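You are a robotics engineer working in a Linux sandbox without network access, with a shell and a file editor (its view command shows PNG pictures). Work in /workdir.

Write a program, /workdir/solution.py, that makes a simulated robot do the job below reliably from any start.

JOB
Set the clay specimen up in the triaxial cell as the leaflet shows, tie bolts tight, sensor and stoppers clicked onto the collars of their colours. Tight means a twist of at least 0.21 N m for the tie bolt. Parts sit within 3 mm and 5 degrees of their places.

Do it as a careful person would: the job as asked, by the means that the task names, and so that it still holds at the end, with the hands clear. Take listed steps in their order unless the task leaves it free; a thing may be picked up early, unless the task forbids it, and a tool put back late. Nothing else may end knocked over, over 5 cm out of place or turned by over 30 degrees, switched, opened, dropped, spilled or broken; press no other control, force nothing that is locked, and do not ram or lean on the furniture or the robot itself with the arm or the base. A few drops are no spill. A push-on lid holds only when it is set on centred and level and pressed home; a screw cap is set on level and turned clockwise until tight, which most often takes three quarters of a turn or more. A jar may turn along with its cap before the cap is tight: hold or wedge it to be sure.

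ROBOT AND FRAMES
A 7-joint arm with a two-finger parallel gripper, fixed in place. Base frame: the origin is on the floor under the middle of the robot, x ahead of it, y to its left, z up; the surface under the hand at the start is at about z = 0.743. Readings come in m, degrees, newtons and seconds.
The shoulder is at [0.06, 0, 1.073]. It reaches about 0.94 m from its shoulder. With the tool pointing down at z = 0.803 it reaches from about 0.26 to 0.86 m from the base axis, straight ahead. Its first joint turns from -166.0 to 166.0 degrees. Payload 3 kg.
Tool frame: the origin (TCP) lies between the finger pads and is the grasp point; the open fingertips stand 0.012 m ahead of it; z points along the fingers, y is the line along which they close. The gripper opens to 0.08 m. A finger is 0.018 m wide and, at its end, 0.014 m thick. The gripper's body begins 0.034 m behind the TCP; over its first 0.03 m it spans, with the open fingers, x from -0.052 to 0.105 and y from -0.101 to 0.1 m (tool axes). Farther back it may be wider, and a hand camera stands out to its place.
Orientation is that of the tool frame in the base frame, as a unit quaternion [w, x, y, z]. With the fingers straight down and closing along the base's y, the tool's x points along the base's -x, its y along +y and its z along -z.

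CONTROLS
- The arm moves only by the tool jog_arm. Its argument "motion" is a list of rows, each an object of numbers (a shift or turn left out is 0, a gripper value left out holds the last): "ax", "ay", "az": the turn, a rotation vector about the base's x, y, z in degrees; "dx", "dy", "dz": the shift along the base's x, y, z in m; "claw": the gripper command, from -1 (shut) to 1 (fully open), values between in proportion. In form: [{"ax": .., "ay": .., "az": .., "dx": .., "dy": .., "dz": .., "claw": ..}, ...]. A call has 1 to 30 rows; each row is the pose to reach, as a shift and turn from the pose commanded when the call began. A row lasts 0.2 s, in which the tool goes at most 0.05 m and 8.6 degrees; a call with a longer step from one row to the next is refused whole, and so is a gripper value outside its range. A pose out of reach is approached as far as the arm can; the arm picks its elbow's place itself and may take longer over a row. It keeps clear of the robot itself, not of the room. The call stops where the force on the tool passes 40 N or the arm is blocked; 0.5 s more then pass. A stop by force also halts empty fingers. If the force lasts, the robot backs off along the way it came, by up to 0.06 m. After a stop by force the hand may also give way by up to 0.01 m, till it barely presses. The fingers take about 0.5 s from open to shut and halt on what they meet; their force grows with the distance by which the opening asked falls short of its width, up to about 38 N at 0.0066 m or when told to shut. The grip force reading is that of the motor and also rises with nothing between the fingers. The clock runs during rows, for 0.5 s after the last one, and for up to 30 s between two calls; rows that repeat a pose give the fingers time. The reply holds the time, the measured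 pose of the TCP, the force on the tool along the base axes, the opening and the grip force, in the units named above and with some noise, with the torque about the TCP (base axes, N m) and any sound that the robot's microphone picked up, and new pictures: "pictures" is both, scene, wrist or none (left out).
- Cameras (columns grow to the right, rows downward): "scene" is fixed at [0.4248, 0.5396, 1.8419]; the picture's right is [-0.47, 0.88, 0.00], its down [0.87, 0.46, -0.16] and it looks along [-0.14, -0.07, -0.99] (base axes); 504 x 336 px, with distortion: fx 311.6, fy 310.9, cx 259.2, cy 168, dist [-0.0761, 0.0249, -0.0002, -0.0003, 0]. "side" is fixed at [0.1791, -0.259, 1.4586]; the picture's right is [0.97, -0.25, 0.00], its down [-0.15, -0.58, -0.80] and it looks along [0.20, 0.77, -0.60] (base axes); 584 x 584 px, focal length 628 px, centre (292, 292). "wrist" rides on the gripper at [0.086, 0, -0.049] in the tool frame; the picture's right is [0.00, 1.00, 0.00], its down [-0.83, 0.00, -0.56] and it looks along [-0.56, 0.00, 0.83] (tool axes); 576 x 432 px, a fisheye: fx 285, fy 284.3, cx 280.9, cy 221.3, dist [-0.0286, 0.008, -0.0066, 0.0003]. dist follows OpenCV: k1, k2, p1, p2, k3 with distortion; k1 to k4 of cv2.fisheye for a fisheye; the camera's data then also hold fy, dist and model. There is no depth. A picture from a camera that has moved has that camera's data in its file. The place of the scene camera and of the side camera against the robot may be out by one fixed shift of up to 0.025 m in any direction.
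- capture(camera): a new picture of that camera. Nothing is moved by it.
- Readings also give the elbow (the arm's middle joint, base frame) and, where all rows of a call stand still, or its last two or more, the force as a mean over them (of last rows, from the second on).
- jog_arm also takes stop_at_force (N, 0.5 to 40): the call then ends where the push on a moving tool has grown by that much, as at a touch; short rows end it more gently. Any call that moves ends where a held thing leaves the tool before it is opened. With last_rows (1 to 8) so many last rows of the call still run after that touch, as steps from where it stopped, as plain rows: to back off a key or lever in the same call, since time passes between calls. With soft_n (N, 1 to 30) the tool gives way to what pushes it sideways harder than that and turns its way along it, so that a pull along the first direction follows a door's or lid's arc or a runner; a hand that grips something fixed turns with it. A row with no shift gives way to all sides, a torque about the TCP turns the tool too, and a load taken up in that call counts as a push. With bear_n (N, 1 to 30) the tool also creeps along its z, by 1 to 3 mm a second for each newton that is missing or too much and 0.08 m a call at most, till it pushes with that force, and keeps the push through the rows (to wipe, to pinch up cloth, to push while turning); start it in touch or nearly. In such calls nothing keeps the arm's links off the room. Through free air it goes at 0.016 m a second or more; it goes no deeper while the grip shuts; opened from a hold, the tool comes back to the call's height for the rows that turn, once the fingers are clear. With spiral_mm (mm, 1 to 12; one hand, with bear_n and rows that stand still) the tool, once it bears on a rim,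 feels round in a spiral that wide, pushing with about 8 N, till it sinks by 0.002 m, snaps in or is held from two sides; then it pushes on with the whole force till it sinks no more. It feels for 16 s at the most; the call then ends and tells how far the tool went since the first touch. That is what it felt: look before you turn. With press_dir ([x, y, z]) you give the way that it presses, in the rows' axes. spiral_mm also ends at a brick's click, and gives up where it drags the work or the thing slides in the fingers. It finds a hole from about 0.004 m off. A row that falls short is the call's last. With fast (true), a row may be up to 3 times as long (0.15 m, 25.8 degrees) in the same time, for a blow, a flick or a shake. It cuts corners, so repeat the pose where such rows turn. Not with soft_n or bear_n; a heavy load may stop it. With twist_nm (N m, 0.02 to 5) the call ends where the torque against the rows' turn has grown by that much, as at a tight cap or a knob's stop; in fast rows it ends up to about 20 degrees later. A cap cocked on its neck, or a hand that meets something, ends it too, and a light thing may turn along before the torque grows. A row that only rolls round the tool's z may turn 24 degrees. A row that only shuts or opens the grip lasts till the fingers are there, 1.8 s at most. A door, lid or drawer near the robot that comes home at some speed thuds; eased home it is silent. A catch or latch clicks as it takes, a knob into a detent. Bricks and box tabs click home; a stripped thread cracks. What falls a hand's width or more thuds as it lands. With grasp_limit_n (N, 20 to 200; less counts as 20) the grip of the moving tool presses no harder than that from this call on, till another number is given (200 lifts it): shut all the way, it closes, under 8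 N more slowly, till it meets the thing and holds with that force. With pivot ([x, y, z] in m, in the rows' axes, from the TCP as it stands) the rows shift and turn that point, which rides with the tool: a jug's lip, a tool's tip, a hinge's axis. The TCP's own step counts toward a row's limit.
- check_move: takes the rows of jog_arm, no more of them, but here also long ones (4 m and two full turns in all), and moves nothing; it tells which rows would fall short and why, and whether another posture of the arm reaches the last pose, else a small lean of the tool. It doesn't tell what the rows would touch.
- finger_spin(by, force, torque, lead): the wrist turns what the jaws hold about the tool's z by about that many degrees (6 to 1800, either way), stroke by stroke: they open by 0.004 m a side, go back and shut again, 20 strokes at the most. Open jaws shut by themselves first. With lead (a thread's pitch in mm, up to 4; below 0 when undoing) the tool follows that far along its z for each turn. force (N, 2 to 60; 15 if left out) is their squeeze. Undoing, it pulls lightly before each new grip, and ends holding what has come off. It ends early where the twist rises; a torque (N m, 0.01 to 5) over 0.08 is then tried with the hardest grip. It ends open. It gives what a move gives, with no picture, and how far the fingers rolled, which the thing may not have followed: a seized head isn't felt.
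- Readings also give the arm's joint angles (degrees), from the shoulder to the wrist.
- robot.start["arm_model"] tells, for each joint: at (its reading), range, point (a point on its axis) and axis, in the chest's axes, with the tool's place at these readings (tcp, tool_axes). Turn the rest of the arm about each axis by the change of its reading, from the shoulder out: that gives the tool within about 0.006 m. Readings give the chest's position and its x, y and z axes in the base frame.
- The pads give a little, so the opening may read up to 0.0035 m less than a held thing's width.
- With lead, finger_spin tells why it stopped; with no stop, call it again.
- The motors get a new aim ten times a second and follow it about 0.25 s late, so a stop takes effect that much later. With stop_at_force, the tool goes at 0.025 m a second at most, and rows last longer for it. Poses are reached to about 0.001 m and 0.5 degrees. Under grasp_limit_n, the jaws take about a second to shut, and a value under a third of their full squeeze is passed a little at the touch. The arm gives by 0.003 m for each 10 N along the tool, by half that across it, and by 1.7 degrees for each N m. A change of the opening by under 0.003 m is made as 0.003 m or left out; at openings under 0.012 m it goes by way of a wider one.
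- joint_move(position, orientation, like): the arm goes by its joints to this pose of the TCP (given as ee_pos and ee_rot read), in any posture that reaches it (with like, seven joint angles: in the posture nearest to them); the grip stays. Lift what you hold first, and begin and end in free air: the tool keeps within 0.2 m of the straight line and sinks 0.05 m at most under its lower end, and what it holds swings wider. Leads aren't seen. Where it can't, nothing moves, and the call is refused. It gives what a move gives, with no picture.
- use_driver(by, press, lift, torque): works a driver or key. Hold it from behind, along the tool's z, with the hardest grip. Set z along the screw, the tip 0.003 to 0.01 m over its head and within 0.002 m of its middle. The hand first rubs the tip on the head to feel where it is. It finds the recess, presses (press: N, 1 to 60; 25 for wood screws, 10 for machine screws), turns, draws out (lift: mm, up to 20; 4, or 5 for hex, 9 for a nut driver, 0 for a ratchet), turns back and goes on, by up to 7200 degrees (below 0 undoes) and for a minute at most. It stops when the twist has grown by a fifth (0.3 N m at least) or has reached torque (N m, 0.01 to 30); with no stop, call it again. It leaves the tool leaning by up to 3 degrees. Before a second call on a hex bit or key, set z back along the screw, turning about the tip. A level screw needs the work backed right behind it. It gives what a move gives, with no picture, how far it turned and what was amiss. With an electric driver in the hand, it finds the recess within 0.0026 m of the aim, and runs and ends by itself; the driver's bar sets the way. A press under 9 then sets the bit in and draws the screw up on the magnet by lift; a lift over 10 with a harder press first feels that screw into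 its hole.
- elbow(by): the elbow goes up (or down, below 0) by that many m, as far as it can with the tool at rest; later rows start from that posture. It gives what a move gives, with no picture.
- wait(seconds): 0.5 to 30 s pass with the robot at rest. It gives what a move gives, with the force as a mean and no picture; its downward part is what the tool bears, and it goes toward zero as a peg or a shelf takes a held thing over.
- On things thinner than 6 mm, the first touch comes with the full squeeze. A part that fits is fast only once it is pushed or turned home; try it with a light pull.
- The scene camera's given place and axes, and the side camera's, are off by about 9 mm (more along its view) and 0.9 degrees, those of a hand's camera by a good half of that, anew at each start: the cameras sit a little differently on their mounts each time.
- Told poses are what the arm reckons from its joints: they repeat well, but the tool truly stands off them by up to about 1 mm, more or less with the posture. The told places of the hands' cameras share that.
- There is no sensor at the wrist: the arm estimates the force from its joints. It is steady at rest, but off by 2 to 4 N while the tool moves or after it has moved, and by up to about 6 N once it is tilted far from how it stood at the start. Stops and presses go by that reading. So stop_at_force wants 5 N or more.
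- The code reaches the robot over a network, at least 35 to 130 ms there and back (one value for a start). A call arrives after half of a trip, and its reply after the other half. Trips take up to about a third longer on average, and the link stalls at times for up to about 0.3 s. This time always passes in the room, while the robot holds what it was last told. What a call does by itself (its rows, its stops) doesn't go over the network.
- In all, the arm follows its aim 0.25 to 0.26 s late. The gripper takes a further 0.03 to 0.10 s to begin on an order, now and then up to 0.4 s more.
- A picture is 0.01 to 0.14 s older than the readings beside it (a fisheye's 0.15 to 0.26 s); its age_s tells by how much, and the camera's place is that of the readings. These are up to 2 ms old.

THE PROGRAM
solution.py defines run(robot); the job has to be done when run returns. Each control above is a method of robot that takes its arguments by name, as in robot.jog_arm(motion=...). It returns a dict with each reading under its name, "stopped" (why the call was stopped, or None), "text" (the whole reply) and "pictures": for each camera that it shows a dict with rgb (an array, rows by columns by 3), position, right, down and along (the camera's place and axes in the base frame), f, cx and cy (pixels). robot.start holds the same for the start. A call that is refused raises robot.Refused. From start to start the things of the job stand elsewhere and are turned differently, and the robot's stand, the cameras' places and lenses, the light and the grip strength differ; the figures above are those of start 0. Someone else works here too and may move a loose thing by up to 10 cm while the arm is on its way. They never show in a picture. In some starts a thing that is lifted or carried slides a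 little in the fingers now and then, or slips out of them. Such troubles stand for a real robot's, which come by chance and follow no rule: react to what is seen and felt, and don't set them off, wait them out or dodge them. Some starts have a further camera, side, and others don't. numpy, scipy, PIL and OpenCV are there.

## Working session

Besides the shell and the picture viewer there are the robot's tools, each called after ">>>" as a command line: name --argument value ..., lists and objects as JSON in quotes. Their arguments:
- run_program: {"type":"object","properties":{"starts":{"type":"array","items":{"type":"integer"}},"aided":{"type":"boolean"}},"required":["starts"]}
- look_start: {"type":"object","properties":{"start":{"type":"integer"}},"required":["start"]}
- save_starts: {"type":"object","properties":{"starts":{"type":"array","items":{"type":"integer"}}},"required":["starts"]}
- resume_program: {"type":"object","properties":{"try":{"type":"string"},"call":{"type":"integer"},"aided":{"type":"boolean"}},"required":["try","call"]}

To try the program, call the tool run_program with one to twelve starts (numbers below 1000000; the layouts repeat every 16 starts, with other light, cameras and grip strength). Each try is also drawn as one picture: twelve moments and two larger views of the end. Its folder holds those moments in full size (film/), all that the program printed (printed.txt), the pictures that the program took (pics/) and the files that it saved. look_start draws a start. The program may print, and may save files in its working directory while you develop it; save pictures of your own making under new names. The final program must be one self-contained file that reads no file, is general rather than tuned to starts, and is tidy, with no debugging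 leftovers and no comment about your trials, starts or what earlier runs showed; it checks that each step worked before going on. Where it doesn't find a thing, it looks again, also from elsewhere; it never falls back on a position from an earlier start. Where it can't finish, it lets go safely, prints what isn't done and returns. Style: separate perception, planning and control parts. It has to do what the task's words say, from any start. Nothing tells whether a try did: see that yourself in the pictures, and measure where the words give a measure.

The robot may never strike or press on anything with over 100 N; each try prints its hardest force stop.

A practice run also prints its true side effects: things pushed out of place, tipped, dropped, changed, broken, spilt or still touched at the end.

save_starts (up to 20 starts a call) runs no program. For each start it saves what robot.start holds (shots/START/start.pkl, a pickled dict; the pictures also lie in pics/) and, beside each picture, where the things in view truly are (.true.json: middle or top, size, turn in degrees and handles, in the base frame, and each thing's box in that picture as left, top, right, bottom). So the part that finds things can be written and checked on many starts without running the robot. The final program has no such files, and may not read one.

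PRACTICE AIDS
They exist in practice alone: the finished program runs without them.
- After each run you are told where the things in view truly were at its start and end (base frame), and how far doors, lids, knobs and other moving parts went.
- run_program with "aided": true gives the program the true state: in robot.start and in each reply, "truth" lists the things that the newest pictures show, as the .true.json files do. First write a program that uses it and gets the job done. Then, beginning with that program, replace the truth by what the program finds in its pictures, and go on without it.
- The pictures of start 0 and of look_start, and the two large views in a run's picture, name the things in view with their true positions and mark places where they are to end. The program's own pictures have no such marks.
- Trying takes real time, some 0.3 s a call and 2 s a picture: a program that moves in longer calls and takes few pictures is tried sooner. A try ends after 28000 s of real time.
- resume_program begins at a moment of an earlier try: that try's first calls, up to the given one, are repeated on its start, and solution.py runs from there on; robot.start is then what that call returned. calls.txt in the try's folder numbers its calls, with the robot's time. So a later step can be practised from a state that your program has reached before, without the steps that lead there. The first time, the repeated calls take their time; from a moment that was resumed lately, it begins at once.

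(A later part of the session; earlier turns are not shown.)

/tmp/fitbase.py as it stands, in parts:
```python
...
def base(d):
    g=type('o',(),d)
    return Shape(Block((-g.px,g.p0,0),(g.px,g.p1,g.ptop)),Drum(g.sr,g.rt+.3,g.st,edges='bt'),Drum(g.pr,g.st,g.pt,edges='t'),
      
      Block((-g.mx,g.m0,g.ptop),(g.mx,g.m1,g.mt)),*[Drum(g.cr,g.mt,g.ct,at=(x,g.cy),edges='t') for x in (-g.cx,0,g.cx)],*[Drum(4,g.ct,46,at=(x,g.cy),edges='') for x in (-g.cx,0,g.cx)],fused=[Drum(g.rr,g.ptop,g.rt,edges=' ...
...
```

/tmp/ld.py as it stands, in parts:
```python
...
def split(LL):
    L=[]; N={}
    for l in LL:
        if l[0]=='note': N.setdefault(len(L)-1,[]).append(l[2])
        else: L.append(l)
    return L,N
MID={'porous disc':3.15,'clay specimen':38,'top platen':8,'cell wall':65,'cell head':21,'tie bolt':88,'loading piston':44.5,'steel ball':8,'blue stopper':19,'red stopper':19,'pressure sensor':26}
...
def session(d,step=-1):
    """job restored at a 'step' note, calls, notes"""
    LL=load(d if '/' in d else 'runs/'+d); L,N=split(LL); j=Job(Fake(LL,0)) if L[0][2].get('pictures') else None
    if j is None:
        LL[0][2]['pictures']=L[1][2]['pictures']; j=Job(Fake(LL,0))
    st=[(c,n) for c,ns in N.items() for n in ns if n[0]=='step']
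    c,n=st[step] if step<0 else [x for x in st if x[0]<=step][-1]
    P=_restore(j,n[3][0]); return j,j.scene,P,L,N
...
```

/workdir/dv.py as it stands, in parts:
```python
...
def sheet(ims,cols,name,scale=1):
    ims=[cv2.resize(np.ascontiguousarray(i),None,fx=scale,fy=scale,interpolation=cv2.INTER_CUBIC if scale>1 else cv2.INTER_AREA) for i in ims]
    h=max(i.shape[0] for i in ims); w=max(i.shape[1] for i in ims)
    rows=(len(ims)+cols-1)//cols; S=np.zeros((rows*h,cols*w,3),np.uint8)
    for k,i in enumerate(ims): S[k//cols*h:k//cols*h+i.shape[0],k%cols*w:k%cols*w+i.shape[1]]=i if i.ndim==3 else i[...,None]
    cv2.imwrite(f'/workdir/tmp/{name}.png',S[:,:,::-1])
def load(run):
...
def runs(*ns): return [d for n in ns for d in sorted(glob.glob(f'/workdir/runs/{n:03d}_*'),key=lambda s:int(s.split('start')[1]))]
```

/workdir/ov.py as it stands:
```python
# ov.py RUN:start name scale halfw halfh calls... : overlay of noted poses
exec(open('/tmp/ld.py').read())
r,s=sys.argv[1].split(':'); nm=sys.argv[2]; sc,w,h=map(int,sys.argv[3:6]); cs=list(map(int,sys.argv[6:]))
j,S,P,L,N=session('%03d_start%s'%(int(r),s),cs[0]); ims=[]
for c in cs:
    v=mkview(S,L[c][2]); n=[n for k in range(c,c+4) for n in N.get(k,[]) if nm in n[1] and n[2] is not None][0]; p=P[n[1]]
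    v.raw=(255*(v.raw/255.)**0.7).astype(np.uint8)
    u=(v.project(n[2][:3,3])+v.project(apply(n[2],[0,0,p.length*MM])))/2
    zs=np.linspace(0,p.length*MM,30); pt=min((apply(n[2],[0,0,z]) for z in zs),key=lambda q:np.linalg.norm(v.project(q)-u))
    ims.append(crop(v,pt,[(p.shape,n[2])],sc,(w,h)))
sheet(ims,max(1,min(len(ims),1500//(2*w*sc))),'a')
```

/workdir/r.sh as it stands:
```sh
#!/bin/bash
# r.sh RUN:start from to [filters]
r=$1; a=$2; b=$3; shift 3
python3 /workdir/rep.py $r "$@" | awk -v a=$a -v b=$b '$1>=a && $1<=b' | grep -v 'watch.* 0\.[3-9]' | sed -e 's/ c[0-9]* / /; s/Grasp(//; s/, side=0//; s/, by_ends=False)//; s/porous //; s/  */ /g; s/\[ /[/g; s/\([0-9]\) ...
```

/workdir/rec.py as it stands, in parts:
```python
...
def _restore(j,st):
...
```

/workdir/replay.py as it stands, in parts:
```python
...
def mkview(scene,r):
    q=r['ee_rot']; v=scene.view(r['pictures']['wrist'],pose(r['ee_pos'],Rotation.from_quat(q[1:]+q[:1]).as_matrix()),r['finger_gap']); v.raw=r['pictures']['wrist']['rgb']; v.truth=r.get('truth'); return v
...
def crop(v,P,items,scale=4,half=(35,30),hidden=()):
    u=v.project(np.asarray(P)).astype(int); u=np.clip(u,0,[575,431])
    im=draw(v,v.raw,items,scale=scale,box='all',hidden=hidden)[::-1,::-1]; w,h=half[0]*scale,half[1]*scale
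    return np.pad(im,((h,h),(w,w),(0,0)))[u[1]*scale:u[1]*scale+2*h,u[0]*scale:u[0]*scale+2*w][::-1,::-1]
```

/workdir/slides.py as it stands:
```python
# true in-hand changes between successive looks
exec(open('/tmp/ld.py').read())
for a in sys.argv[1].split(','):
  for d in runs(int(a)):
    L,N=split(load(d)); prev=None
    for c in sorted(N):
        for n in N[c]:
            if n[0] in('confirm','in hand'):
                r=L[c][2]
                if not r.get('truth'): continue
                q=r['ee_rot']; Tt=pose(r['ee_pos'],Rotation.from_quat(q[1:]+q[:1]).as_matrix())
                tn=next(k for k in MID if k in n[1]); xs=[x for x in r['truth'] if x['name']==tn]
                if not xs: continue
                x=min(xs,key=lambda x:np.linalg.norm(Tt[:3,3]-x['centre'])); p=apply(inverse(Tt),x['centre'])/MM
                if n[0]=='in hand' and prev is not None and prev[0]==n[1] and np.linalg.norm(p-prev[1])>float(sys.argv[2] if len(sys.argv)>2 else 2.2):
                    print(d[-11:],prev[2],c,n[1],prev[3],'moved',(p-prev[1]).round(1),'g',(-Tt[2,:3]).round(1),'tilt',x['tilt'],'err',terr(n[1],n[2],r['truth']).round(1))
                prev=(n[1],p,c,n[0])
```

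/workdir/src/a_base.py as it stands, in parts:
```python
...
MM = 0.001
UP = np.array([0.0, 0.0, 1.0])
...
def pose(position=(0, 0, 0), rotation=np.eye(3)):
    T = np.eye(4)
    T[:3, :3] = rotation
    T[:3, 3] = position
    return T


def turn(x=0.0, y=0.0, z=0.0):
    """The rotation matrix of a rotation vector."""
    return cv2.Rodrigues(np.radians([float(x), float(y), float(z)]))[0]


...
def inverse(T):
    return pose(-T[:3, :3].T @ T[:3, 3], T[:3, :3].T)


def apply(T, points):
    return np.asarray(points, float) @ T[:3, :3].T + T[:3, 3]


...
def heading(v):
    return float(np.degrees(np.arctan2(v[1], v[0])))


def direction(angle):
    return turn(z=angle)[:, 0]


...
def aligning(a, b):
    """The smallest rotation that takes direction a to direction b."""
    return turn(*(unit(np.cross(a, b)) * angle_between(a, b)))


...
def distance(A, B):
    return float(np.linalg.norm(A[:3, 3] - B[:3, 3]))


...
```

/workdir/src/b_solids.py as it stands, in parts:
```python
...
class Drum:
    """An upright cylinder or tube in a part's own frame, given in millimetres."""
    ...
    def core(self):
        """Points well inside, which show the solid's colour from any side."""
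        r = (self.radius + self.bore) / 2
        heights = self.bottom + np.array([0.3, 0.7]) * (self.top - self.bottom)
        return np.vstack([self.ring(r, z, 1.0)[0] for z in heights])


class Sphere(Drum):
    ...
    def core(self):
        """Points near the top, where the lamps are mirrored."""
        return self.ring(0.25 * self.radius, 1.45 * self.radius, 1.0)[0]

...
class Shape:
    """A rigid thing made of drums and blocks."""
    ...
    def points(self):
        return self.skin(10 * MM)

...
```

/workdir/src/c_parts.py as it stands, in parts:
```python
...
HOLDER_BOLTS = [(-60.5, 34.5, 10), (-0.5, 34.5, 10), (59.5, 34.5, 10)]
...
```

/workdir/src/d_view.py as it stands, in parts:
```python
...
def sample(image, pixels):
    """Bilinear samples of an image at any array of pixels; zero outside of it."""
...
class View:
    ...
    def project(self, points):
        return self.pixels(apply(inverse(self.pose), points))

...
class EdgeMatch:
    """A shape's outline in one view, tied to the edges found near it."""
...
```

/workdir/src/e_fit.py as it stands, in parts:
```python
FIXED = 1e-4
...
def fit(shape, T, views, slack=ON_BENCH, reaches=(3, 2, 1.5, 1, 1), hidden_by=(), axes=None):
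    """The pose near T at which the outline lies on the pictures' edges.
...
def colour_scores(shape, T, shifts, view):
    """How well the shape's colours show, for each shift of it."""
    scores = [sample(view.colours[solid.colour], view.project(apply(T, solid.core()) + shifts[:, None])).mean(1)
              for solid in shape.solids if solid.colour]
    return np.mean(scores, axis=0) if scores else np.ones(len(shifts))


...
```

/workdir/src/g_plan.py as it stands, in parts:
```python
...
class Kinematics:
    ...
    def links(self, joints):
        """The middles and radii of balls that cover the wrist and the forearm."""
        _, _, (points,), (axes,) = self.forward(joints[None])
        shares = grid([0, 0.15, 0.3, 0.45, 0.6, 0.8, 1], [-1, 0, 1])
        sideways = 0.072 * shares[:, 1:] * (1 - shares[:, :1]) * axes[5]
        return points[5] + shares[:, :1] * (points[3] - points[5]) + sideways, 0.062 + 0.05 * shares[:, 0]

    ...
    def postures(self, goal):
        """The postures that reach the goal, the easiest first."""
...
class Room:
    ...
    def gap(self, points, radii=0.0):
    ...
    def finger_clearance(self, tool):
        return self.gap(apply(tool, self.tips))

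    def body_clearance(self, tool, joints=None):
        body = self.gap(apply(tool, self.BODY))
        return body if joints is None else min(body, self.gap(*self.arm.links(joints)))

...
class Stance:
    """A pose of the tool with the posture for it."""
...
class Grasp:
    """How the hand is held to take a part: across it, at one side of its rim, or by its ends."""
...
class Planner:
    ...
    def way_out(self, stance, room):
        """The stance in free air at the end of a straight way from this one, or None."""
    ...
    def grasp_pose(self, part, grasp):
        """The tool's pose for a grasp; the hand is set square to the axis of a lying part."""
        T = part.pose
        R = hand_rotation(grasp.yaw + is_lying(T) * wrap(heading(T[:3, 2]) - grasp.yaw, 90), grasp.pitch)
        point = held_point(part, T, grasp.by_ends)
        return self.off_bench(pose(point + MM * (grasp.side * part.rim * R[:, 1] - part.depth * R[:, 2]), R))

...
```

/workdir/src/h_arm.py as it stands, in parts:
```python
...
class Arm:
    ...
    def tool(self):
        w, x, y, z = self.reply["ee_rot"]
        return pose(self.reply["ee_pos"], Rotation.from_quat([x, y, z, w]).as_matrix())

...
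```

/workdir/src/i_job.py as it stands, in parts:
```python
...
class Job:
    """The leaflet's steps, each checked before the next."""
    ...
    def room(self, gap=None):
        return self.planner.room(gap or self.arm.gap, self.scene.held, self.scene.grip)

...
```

View /workdir/tmp/a.png

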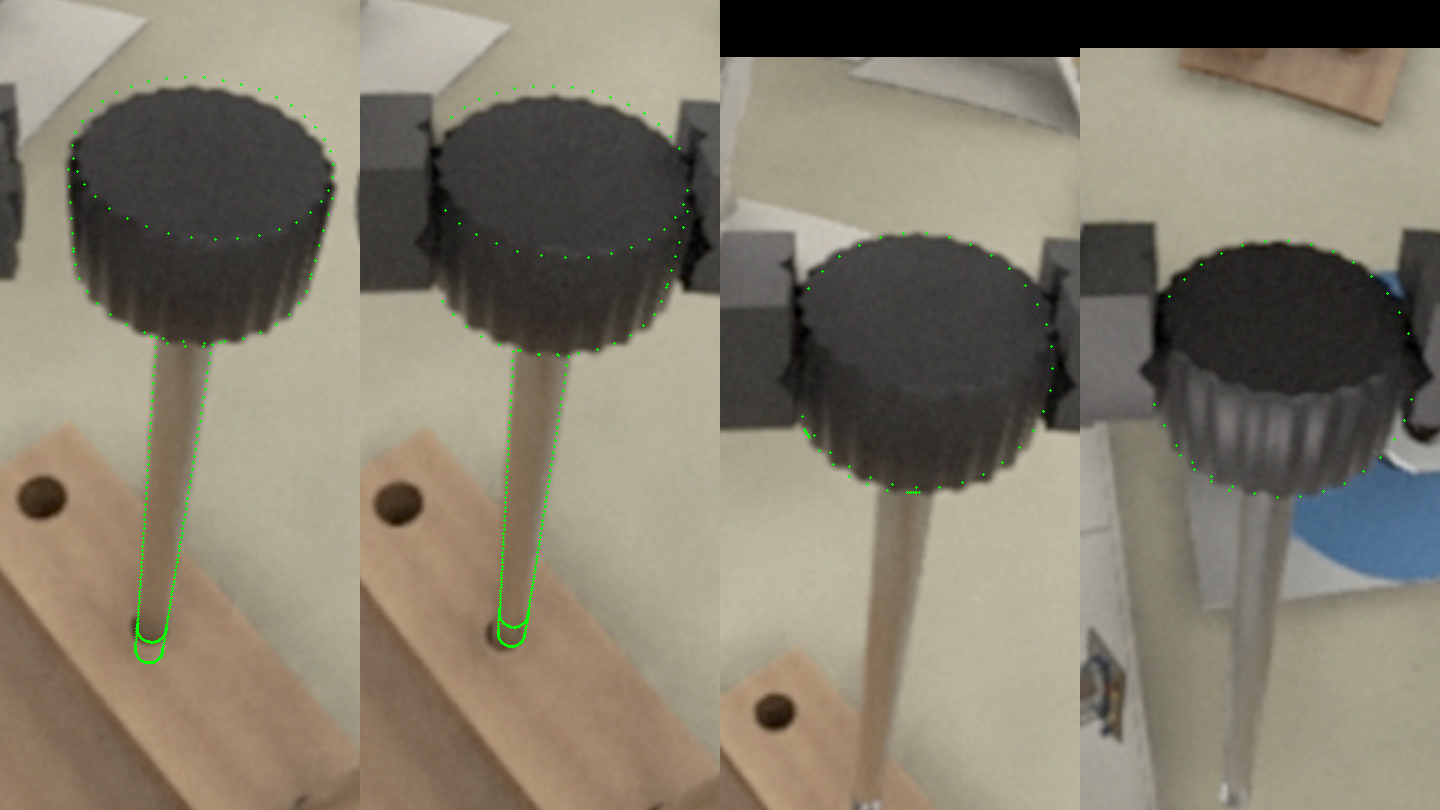

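```bash
cd /workdir && python3 slides.py 21 2.6; ./r.sh 21:4 240 370 bolt | grep -v -e grip -e likeliest -e step -e watch | head -50
```

```text
/021_start2 257 268 tie bolt 1 in hand moved [-1.  -1.   2.8] g [-0.7  0.   0.7] tilt 38 err [ 21.6 -42.4 -14.7]
/021_start3 100 103 clay specimen confirm moved [ 1.3 -0.5 -2.8] g [0. 0. 1.] tilt 0 err [ 0.  -0.2 -0.7]
/021_start3 388 391 tie bolt 2 in hand moved [-3.5  0.5  1.1] g [-0.4  0.   0.9] tilt 39 err [-57.2  49.  -10.7]
/021_start3 392 394 tie bolt 2 in hand moved [-3.9 -1.7  0.8] g [-0.7 -0.   0.7] tilt 57 err [-37.2  52.8 -36.3]
/021_start6 188 192 top platen in hand moved [-0.9  2.5 -0.5] g [ 0. -0.  1.] tilt 1 err [0.9 1.  0.4]
/021_start6 281 285 tie bolt 1 in hand moved [1.6 2.5 0.1] g [ 0. -0.  1.] tilt 0 err [-0.9  3.7 -1.8]
/021_start6 313 315 tie bolt 1 in hand moved [-2.5 -2.7  0.6] g [-0. -0.  1.] tilt 2 err [-6.9 -2.6  2. ]
/021_start6 344 348 tie bolt 2 in hand moved [ 2.2  2.  -0.1] g [ 0. -0.  1.] tilt 0 err [-0.4  5.2 -2.2]
/021_start6 372 374 tie bolt 2 in hand moved [ 5.4 -2.6 -0.2] g [ 0. -0.  1.] tilt 2 err [ 1.  -2.2 -0.1]
241 t493 confirm tie bolt 1 err [3 -0.5 0.2] tilt 1.4/1 0.82
243 t496 confirm tie bolt 1 err [2.7 -0.6 0.2] tilt 1.3/1 0.828
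245 t499 gap tie bolt 1 0.0272 28.8
246 t500 in hand tie bolt 1 err [-1.9 0.7 0.1] tilt 1.3/2 -1 moved [-7.8 -0.5 -0 ] 2.0
248 t503 in hand tie bolt 1 err [-5.4 0.4 1 ] tilt 3.2/2 0.645 moved [-5.7 -2.1 0.3] 2.0
248 t503 set tie bolt 1 [60 49 0 68 0 50 2]
251 t509 in hand tie bolt 1 err [-1 -2.2 2.8] tilt 3.0/2 0.619 moved [5.2 5.8 2.3] 3.2
253 t513 in hand tie bolt 1 err [-0.9 -2 2.4] tilt 0.4/1 0.553 moved [0.2 -0 -0.3] 0.1
255 t517 in hand tie bolt 1 err [-0.8 -1.2 2 ] tilt 0.3/1 0.416 moved [0.1 0 -0.5] 0.3
258 t530 down tie bolt 1 [0.3 0.2 2.7] [-0 -0 0] [-0.5, 0.7, 5.1]
261 t533 down tie bolt 1 [0.6 -0 3 ] [0 0 0] [-1.1, 0.0, 7.0]
264 t536 down tie bolt 1 [-0.1 -0.3 2.8] [-0.9 -1.5 0 ] [1.0, 2.3, 5.9]
267 t539 down tie bolt 1 [0.6 0.2 2.6] [0.9 1.5 0 ] [-1.2, 0.2, 4.8]
270 t542 down tie bolt 1 [0.1 -0.3 2.5] [-1.8 -2.9 0 ] [-1.3, 2.0, 0.0]
273 t546 down tie bolt 1 [0.3 -0.3 -1.1] [1.8 2.9 0 ] [-0.6, -0.4, -0.7]
280 t559 seat tie bolt 1 err [-0.4 -1.2 -0.6] tilt 1.2/0 0.644 [-0.1 0.2 -0.8] 1.24
282 t564 pick tie bolt 2 yaw=0, pitch=10 [40 53 -3 62 -4 58 41]
285 t569 confirm tie bolt 2 err [3.7 -0.7 0.2] tilt 1.4/1 0.836
287 t572 confirm tie bolt 2 err [4.1 -0.7 0.2] tilt 1.6/1 0.844
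289 t575 gap tie bolt 2 0.0273 28.6
290 t576 in hand tie bolt 2 err [-1.6 1.4 0.1] tilt 1.3/1 -1 moved [-9.6 -0.5 -0 ] 2.6
292 t579 in hand tie bolt 2 err [-4 -0.1 0.6] tilt 3.5/1 0.659 moved [-5.7 -1.8 -0.1] 2.4
292 t579 set tie bolt 2 [67 35 1 91 -12 44 47]
296 t587 in hand tie bolt 2 err [2.5 1.4 -0.7] tilt 1.9/2 0.514 moved [8.5 4.5 -1 ] 2.1
298 t591 in hand tie bolt 2 err [-4.3 -1.8 0.6] tilt 1.5/1 0.592 moved [-8.4 -4.8 1.4] 1.8
300 t595 in hand tie bolt 2 err [-4.5 -1.7 -0.1] tilt 0.2/2 0.393 moved [-0.2 0.2 0.1] 0.1
302 t601 down tie bolt 2 [-0.2 -0.3 146.2] [-0 -0 0] [0.9, 0.1, -0.6]
305 t604 down tie bolt 2 [0.3 -0 146.3] [0 0 0] [-0.2, 0.0, 0.9]
309 t615 down tie bolt 2 [-1.7 -0.8 -0.5] [-1.5 -0.8 0 ] [-4.5, 0.1, -1.0]
316 t627 seat tie bolt 2 err [-0.4 0.4 -0.5] tilt 0.2/0 0.43 [-0.1 0.4 -0.7] 0.199
318 t633 pick tie bolt 3 yaw=30, pitch=10 [33 54 -0 60 -0 56 3]
321 t637 confirm tie bolt 3 err [2.9 1.9 0.2] tilt 1.0/1 0.828
323 t641 confirm tie bolt 3 err [3.7 2.4 0.2] tilt 1.5/1 0.795
325 t643 gap tie bolt 3 0.0271 28.7
326 t644 in hand tie bolt 3 err [3.9 2.5 0.2] tilt 1.5/1 -1 moved [0.5 -0.4 0 ] 0.2
328 t647 in hand tie bolt 3 err [-3.1 -1.4 0.9] tilt 3.4/1 0.681 moved [-13.2 -7.2 -0.2] 4.8
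328 t647 set tie bolt 3 [58 29 0 102 1 36 -2]
331 t653 in hand tie bolt 3 err [-3.7 -5.5 0.8] tilt 6.4/2 0.399 moved [-7.2 -11.5 0.9] 6.5
331 t653 slid tie bolt 3 0.00614 6.55
332 t656 in hand tie bolt 3 err [-4.6 -6.8 1.4] tilt 6.6/2 0.414 moved [-1.1 -1.6 0.6] 0.2
332 t656 set tie bolt 3 [58 26 1 109 1 25 -3]
334 t661 in hand tie bolt 3 err [-4.3 -6.6 0.4] tilt 0.1/9 0.269 moved [-0.1 0 -0 ] 0.1
336 t666 in hand tie bolt 3 err [0.9 1 -0.2] tilt 8.7/9 0.477 moved [12.5 19 0.8] 8.8
336 t666 slid tie bolt 3 0.00357 8.66
337 t669 in hand tie bolt 3 err [0.7 0.8 -0.1] tilt 8.9/9 0.458 moved [0.1 -0.1 0.1] 0.2
337 t669 set tie bolt 3 [57 29 1 100 1 40 -4]
340 t675 in hand tie bolt 3 err [1.1 0.2 -0.7] tilt 0.1/0 0.423 moved [0 0 -0.1] 0.1
342 t680 in hand tie bolt 3 err [0.2 0.7 0.1] tilt 0.4/1 0.505 moved [0 0 -0.1] 0.1
344 t685 in hand tie bolt 3 err [-2.1 -2.3 -0.1] tilt 2.4/0 0.518 moved [-4.2 -6.4 0.3] 2.4
346 t690 down tie bolt 3 [0.3 0.2 145.5] [-0 -0 0] [-0.5, 0.9, 1.6]
```

```bash
cd /workdir && cat > /tmp/col.py <<'E'
# collect bolt/piston views (confirm, take, in hand) with truth into one pickle per run/start
exec(open('/tmp/ld.py').read())
import os
os.makedirs('/tmp/C',exist_ok=True)
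for a in sys.argv[1].split(','):
  for d in runs(int(a)):
    j,S,P,L,N=session(d,-1); out=[]
    st=[(c,n) for c,ns in N.items() for n in ns if n[0]=='step']
    for k,(c,n) in enumerate(st):
        if not n[1].startswith('set'): continue
        end=st[k+1][0] if k+1<len(st) else len(L)-1
        calls=[]
        for cc in range(c+1,end+1):
            r=L[cc][2]
            if isinstance(r,dict):
                r=dict(r)
                if r.get('pictures'): r['pictures']={k:dict(p,rgb=cv2.imencode('.png',p['rgb'])[1]) for k,p in r['pictures'].items()}
                calls.append((cc,r,[m for m in N.get(cc,[]) if m[0]!='step']))
        out.append(dict(d=d[-11:].strip('/'),step=n[1],state=n[3][0],calls=calls))
    pickle.dump(out,open('/tmp/C/%s.pkl'%d.split('/')[-1],'wb'))
E
python3 /tmp/col.py 20,21; cat >> /tmp/ld.py <<'E'
def episodes(word,pat='*'):
    for f in sorted(glob.glob('/tmp/C/%s.pkl'%pat)):
        for e in pickle.load(open(f,'rb')):
            picks=[m for _,_,ms in e['calls'] for m in ms if m[0]=='pick']
            if picks and word in picks[0][1]:
                for _,r,_ in e['calls']:
                    for p in (r.get('pictures') or {}).values(): p['rgb']=cv2.imdecode(p['rgb'],1)
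                e['name']=picks[0][1]; yield e
_J=[]
def scene_of(e):
    if not _J: _J.append(session('016_start0',-1)[0] if 0 else Job(type('R',(),{'start':pickle.load(open('/workdir/shots/0/start.pkl','rb'))})()))
    P=_restore(_J[0],e['state']); return _J[0].scene,P
def true_of(name,near,truth):
    tn=next(k for k in MID if k in name); return min([x for x in truth if x['name']==tn],key=lambda x:np.linalg.norm(near-x['centre']),default=None)
E
cat > /tmp/t1.py <<'E'
exec(open('/tmp/ld.py').read())
ims=[]
for e in episodes('bolt 1'):
    S,P=scene_of(e); row=[]
    if P[e['name']].carrier is not S.holder: continue
    for c,r,ms in e['calls']:
        m=[m for m in ms if m[0]=='in hand' and m[3][0]>=0]
        if m and len(row)<4:
            v=mkview(S,r); v.raw=(255*(v.raw/255.)**0.7).astype(np.uint8); row.append(crop(v,apply(v.tool,[0,0,.165]) if abs(v.tool[2,0])<.05 else m[0][2][:3,3],[],4,(14,26)))
    ims+=row+[row[0]*0]*(4-len(row))
sheet(ims,12,'a')
E
python3 /tmp/t1.py
```

```text
Traceback (most recent call last):
  File "/tmp/t1.py", line 10, in <module>
    ims+=row+[row[0]*0]*(4-len(row))
              ~~~^^^
IndexError: list index out of range
```

View /workdir/tmp/a.png

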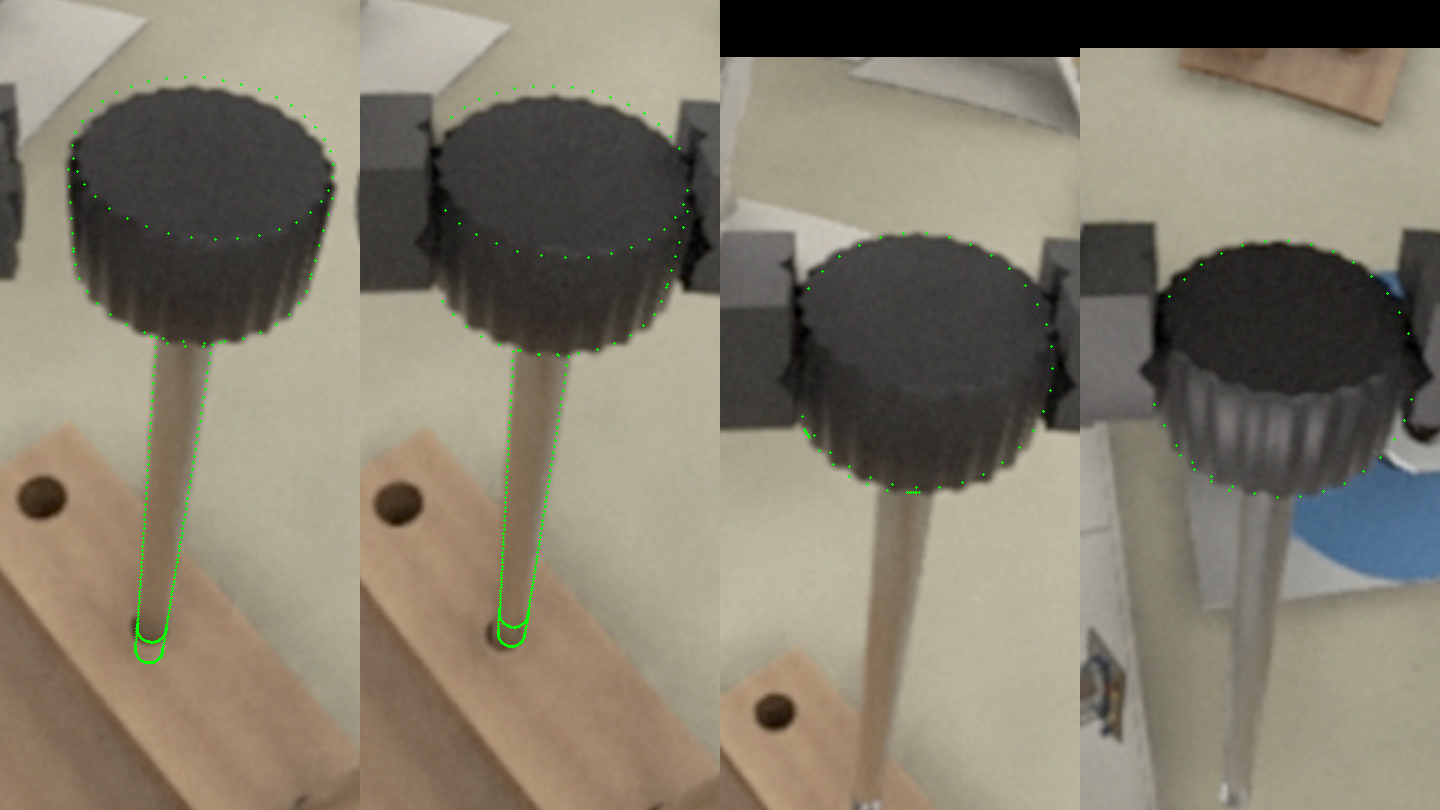

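```bash
cd /workdir && sed -i 's/    ims+=row+/    if row: ims+=row+/' /tmp/t1.py && python3 /tmp/t1.py && echo ok
```

```text
ok
```

View /workdir/tmp/a.png

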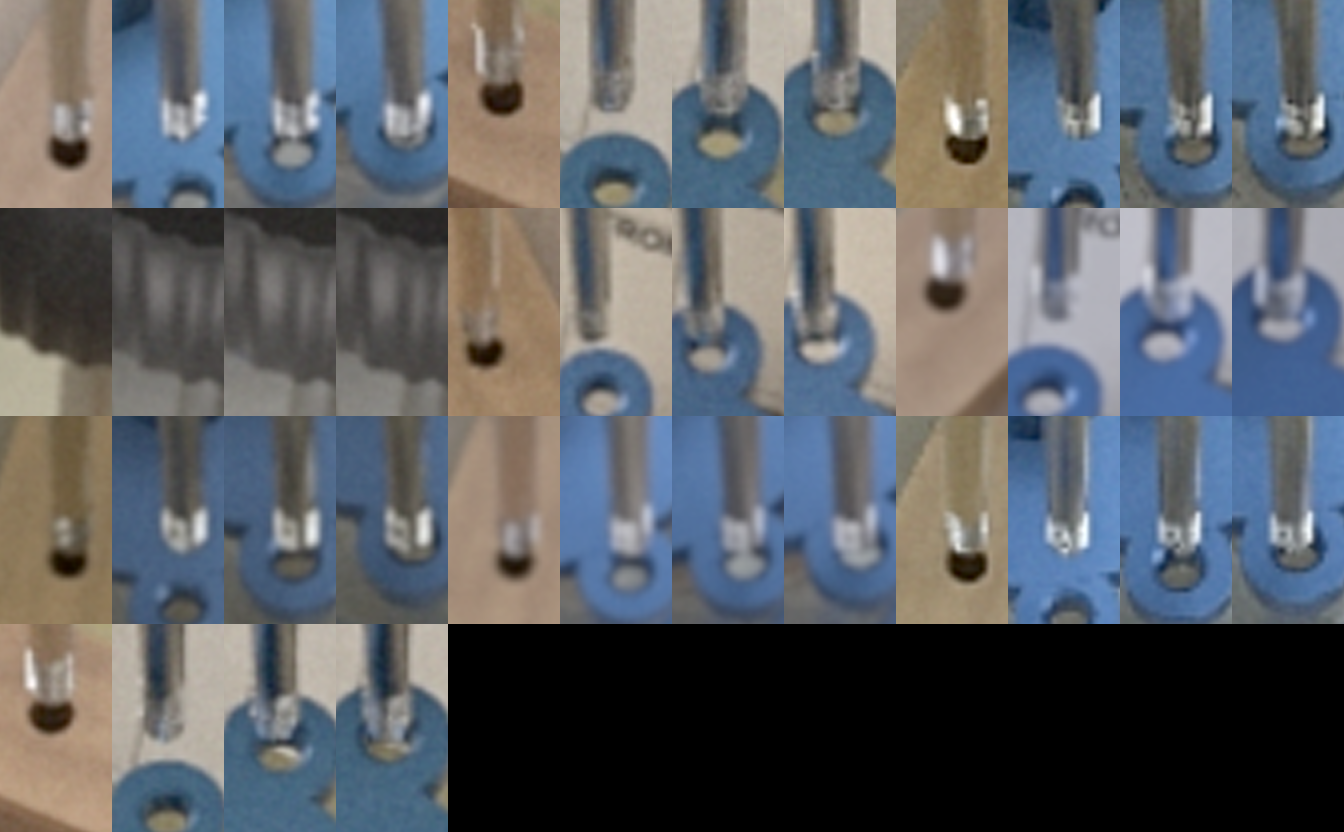

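```bash
cd /workdir && cat > /tmp/k1.py <<'E'
exec(open('/tmp/ld.py').read())
data=[]
for e in episodes('bolt'):
    S,P=scene_of(e); b=P[e['name']]
    if b.carrier is not S.holder: continue
    vs=[mkview(S,r) for c,r,ms in e['calls'] if any(m[0]=='confirm' for m in ms)]
    if len(vs)<2: continue
    x=true_of(b.name,apply(b.pose,[0,0,.088]),vs[1].truth); c=np.array(x['centre'])
    nest=min([S.holder.pose@pose(MM*np.array(p)) for p in HOLDER_BOLTS],key=lambda T:distance(T,b.pose))
    h=[x for x in vs[1].truth if x['name']=='parts holder']
    for v in vs: v.colours=None; v.raw=None
    data.append((e['d'],vs,c,nest,x['tilt']))
def knob(p): return Shape(Drum(p[2],p[3],175,edges='bs'),Drum(p[0],p[1]-.5,p[1],edges='t'))
def cost(p,show=False):
    sh=knob(p); tot=0; n=0; E=[]; prof=[]
    for d,vs,c,nest,tl in data:
        T=pose(nest[:3,3],aligning(UP,c-nest[:3,3])); k0=apply(T,[0,0,.168])
        T2=fit(sh,T,vs,(5,5,FIXED,FIXED,FIXED,FIXED),(4,3,2,2)); 
        h=heading(-vs[1].tool[:3,0]); E.append(turn(z=-h)@(T2-T)[:3,3]/MM)
        for v in vs:
            m=EdgeMatch(v,sh,T2,2); tot+=(m.weights*np.exp(-m.offsets**2/2/0.7**2)).sum(); n+=m.weights.sum()
            if v is vs[1]:
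                w=apply(T2,m.points); u=(w-k0)@direction(h); top=m.points[:,2]>p[1]*MM-1e-5; bot=m.points[:,2]<p[3]*MM+1e-5
                ctr=v.project(apply(T2,[0,0,.168])); o=m.offsets*np.sign(((v.project(w)-ctr)*m.normals).sum(1))
                prof.append([np.median(o[k]) if k.any() else np.nan for k in(top&(u>.008),top&(u<-.008),bot&(u<-.008),~top&~bot)])
    print(p,round(tot/n,3),'shift',np.mean(E,0).round(2),np.std(E,0).round(2),'far,neartop,bottom,side',np.nanmedian(prof,0).round(2),np.nanstd(prof,0).round(2))
print(len(data))
for p in [(13.3,175.9,13.8,160.4),(13.3,175.9,13.5,161.5),(13.4,176,13.5,162),(13.2,175.5,13.5,162),(13,176,13.4,162),(13.4,176,13.4,162.5)]: cost(p)
E
python3 /tmp/k1.py
```

```text
27
(13.3, 175.9, 13.8, 160.4) 0.58 shift [-0.81  0.06 -0.  ] [0.91 1.41 0.  ] far,neartop,bottom,side [-0.91 -0.22 -0.38  0.24] [0.52 0.31 0.33 0.2 ]
(13.3, 175.9, 13.5, 161.5) 0.593 shift [-1.69 -0.01  0.  ] [0.73 1.28 0.  ] far,neartop,bottom,side [-0.09 -0.18  0.89  0.67] [0.36 1.04 0.56 0.25]
(13.4, 176, 13.5, 162) 0.596 shift [-2.07 -0.01  0.  ] [0.69 1.3  0.  ] far,neartop,bottom,side [-0.05  0.05  1.19  0.52] [0.35 1.31 0.57 0.24]
(13.2, 175.5, 13.5, 162) 0.495 shift [-1.34  0.02  0.  ] [0.81 1.26 0.  ] far,neartop,bottom,side [ 0.62 -0.29  1.73  0.74] [0.4  1.32 0.73 0.28]
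(13, 176, 13.4, 162) 0.543 shift [-1.85  0.01  0.  ] [0.69 1.27 0.  ] far,neartop,bottom,side [0.12 0.03 1.61 0.89] [0.33 0.74 0.63 0.31]
(13.4, 176, 13.4, 162.5) 0.559 shift [-2.34 -0.03  0.  ] [0.63 1.3  0.  ] far,neartop,bottom,side [0.17 0.   1.63 0.61] [0.37 1.47 0.65 0.27]
```

```bash
cd /workdir && sed -i '$d' /tmp/k1.py && echo "for p in [(13.3,175,13.9,160.4),(13.3,174.6,13.9,160.4),(13.6,174.6,13.9,160.4),(13.0,175,13.9,160.4),(13.0,174.7,13.9,160.4),(13.2,174.9,13.9,160.7),(12.7,175,13.9,160.4)]: cost(p)" >> /tmp/k1.py && python3 /tmp/k1.py
```

```text
27
(13.3, 175, 13.9, 160.4) 0.639 shift [-0.08  0.1   0.  ] [0.86 1.42 0.  ] far,neartop,bottom,side [ 0.4  -0.04  0.54  0.24] [0.6  1.16 0.39 0.17]
(13.3, 174.6, 13.9, 160.4) 0.771 shift [-0.36 -0.12 -0.  ] [0.94 1.1  0.  ] far,neartop,bottom,side [ nan  nan 0.34 0.16] [ nan  nan 0.36 0.22]
(13.6, 174.6, 13.9, 160.4) 0.771 shift [-0.36 -0.12 -0.  ] [0.94 1.1  0.  ] far,neartop,bottom,side [ nan  nan 0.34 0.16] [ nan  nan 0.36 0.22]
(13.0, 175, 13.9, 160.4) 0.676 shift [-0.03  0.09  0.  ] [0.85 1.44 0.  ] far,neartop,bottom,side [0.67 0.08 0.58 0.29] [0.53 0.86 0.35 0.17]
(13.0, 174.7, 13.9, 160.4) 0.771 shift [-0.36 -0.12 -0.  ] [0.94 1.1  0.  ] far,neartop,bottom,side [ nan  nan 0.34 0.16] [ nan  nan 0.36 0.22]
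(13.2, 174.9, 13.9, 160.7) 0.767 shift [-0.61 -0.13 -0.  ] [0.93 1.1  0.  ] far,neartop,bottom,side [ nan  nan 0.44 0.04] [ nan  nan 0.28 0.2 ]
(12.7, 175, 13.9, 160.4) 0.659 shift [-0.07  0.08  0.  ] [0.84 1.46 0.  ] far,neartop,bottom,side [0.99 0.23 0.59 0.3 ] [0.47 0.71 0.32 0.19]/tmp/k1.py:26: RuntimeWarning: All-NaN slice encountered
  print(p,round(tot/n,3),'shift',np.mean(E,0).round(2),np.std(E,0).round(2),'far,neartop,bottom,side',np.nanmedian(prof,0).round(2),np.nanstd(prof,0).round(2))
numpy/lib/_nanfunctions_impl.py:2015: RuntimeWarning: Degrees of freedom <= 0 for slice.
  var = nanvar(a, axis=axis, dtype=dtype, out=out, ddof=ddof,
```

```bash
cd /workdir && ./r.sh 21:4 0 400 | grep -B3 -A3 -e STOP -e REFUSED | head -30; cat > /tmp/p4.py <<'E'
exec(open('/tmp/ld.py').read())
j,S,P,L,N=session('021_start4',-1); b=P['tie bolt 1']; pl=j.planner
print(b.pose[:3,3],np.linalg.norm((b.pose[:3,3]-pl.arm.shoulder)[:2]), apply(inverse(S.base.pose),S.leaflet.pose[:3,3]))
for yaw in range(0,360,15):
    T=pl.grasp_pose(b,Grasp(yaw)); r=pl.room(.04,b); ps=pl.arm.postures(T); e=pl.room(.04)
    print(yaw,round(r.body_clearance(T)/MM,1),round(r.finger_clearance(T)/MM,1),len(ps),ps and (ps[0].round(),round(e.gap(*pl.arm.links(ps[0]))/MM),bool(pl.way_out(Stance(T,ps[0]),e))))
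for c,l in enumerate(L):
    if isinstance(l[2],dict) and l[2].get('stopped') and '40' in l[2]['stopped']: print(c,l[0],l[2]['stopped'])
E
python3 /tmp/p4.py
```

```text
[0.455 0.701 0.766] 0.8048115409515934 [-0.064  0.117  0.   ]
0 32.6 17.3 0 []
15 37.3 17.3 0 []
30 40.0 17.3 0 []
45 40.0 17.4 0 []
60 40.0 17.3 0 []
75 37.7 17.3 0 []
90 32.6 17.3 0 []
105 32.6 11.9 0 []
120 32.6 9.1 0 []
135 36.7 9.9 0 []
150 32.6 9.1 0 []
165 32.6 11.7 0 []
180 32.6 17.3 0 []
195 37.3 17.3 0 []
210 40.0 17.3 0 []
225 40.0 17.4 0 []
240 40.0 17.3 0 []
255 37.7 17.3 0 []
270 32.6 17.3 0 []
285 32.6 11.9 0 []
300 32.6 9.1 0 []
315 36.7 9.9 0 []
330 32.6 9.1 0 []
345 32.6 11.7 0 []
309 jog_arm stopped in row 9: the force on the tool passed its limit at 40 N (the readings are from after the stop); the commanded pose is now the measured one
```

```bash
cd /workdir && for s in 5 9; do ./r.sh 21:$s 560 800 red | grep -v -e grip -e step | head -22; done
```

```text
640 t2026 pick red stopper yaw=80.50962504056872, pitch=0 [55 40 -0 113 -0 27 -26]
643 t2031 confirm red stopper err [-0.1 1 1.2] tilt 90.0/90 0.666
645 t2034 confirm red stopper err [-0 1 1.1] tilt 90.0/90 0.249
645 t2034 watch red stopper 0.269
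647 t2037 gap red stopper 0.0205 38.9
648 t2038 in hand red stopper err [-0.1 1.1 1.5] tilt 88.9/90 -1 moved [0 0 0.1] 1.2
650 t2040 in hand red stopper err [0.2 0.4 1.3] tilt 86.9/90 0.269 moved [0 -0 -0.6] 2.0
650 t2040 set red stopper None
650 t2040 park red stopper [0.38 0.34 0.75] [46 30 1 133 1 20 5]
653 t2048 in hand red stopper err [0.3 0.8 1.1] tilt 89.7/93 0.219 moved [-0.1 0.1 0.1] 0.3
655 t2050 in hand red stopper err [0.2 0.7 1 ] tilt 90.2/94 0.181 moved [0 -0 -0.1] 0.3
657 t2052 in hand red stopper err [0.5 0.9 0.6] tilt 89.7/93 0.21 moved [-0 -0 0.1] 0.2
659 t2056 down red stopper [0.3 0.5 1 ] [-0 -0 0] [-0.3, 1.3, 5.9]
664 t2064 pick red stopper yaw=40.0, pitch=-48 [44 50 2 93 3 85 4]
668 t2070 confirm red stopper err [86.3 10.5 0.2] tilt 90.0/90 0.00573
668 t2070 setback set the red stopper in the red stopper had left its place
677 t2085 likeliest red stopper err [0.1 1.1 0.2] tilt 90.0/90 0.6 0 None
677 t2085 search red stopper err [0.1 1.1 0.2] tilt 90.0/90 0.6 None [0.6]
685 t2099 pick red stopper yaw=27.59348694846226, pitch=-48 [46 41 2 111 14 74 11]
689 t2105 confirm red stopper err [0 1.3 0.2] tilt 90.0/90 0.706
691 t2109 confirm red stopper err [0.1 1.1 0.1] tilt 90.0/90 0.774
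693 t2111 gap red stopper 0.0209 38.8
611 t1760 pick red stopper yaw=65.75754931024152, pitch=0 [73 30 -0 130 -0 20 8]
614 t1764 confirm red stopper err [0.7 -0.5 -0 ] tilt 90.0/90 0.75
616 t1768 confirm red stopper err [0.7 -0.5 -0.2] tilt 90.0/90 0.694
618 t1771 gap red stopper 0.0205 34.5
619 t1772 in hand red stopper err [1.2 0 -0.4] tilt 90.6/90 -1 moved [0.3 0.6 -0 ] 0.6
621 t1774 in hand red stopper err [0.8 -0.3 -0.1] tilt 90.7/90 0.673 moved [0.1 -0 -0 ] 0.1
621 t1774 set red stopper None
621 t1774 park red stopper [0.46 0.32 0.76] [39 32 -0 127 -0 21 -181]
625 t1787 in hand red stopper err [0.8 -0.4 -0.1] tilt 90.2/89 0.786 moved [0.2 -0.2 -0 ] 0.1
627 t1790 in hand red stopper err [1.1 0 -0.1] tilt 89.8/89 0.767 moved [-0 0 0] 0.0
629 t1792 in hand red stopper err [1.6 -0.5 -0.7] tilt 89.7/89 0.756 moved [0 0 -0] 0.1
631 t1796 down red stopper [0.2 0.2 -0.7] [0 0 0] [-0.5, 0.3, 1.2]
636 t1807 pick red stopper yaw=40.0, pitch=-48 [39 56 -0 79 -0 93 -1]
640 t1814 confirm red stopper err [6.8 70.2 -0 ] tilt 90.0/90 0.00879
640 t1814 setback set the red stopper in the red stopper had left its place
649 t1828 likeliest red stopper err [0.3 -0 -0 ] tilt 90.0/90 0.707 0 None
649 t1828 search red stopper err [0.3 -0 -0 ] tilt 90.0/90 0.707 None [0.71]
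657 t1843 pick red stopper yaw=44.57586894969028, pitch=-48 [36 48 1 95 -7 85 -4]
661 t1849 confirm red stopper err [0.1 -0.4 -0 ] tilt 90.0/90 0.721
663 t1853 confirm red stopper err [0.2 -0.4 0 ] tilt 90.0/90 0.762
665 t1855 gap red stopper 0.0209 34.7
666 t1856 in hand red stopper err [0.2 -0.2 -0.3] tilt 90.8/90 -1 moved [-0 0.2 -0 ] 0.9
```

```bash
cd /workdir && cat > /tmp/c1.py <<'E'
exec(open('/tmp/ld.py').read())
import collections
R=collections.defaultdict(list)
for e in episodes(''):
    S,P=scene_of(e); p=P[e['name']]
    if not any(s.colour for s in p.shape.solids): continue
    for c,r,ms in e['calls']:
        for m in ms:
            if m[0] in('confirm','seat') and m[1]==p.name:
                v=mkview(S,r); s=[s for s in p.shape.solids if s.colour][0]; px=v.project(apply(m[2],s.core()))
                R[s.colour+' '+p.name[:6]].append((float(colour_scores(p.shape,m[2],np.zeros((1,3)),v)[0]),e['d'],c,m[0],np.median(sample(v.rgb,px),0).round(),np.median(v.rgb[v.valid>0],0).round()))
for k,v in R.items():
    print(k,len(v),'low',sum(x[0]<.4 for x in v))
    for x in sorted(v,key=lambda x:x[0])[:5]:
        if x[0]<.4: print('   %.2f'%x[0],*x[1:])
E
python3 /tmp/c1.py
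```

```text
clay clay s 36 low 0
brass top pl 36 low 0
blue cell h 33 low 0
black tie bo 101 low 0
glint steel  15 low 0
blue blue s 18 low 1
   0.00 020_start6 67 confirm [124. 116. 100.] [121. 111.  99.]
black pressu 21 low 0
red red st 23 low 4
   0.00 020_start1 652 confirm [96. 95. 94.] [125. 111.  98.]
   0.00 021_start5 668 confirm [93. 85. 65.] [97. 90. 70.]
   0.00 021_start9 640 confirm [166. 156. 108.] [162. 152. 110.]
   0.08 021_start5 645 confirm [87. 80. 70.] [89. 82. 63.]
```

```bash
cd /workdir && python3 ov.py 21:5 'red' 2 110 70 643 645 650
```

```text
(no output)
```

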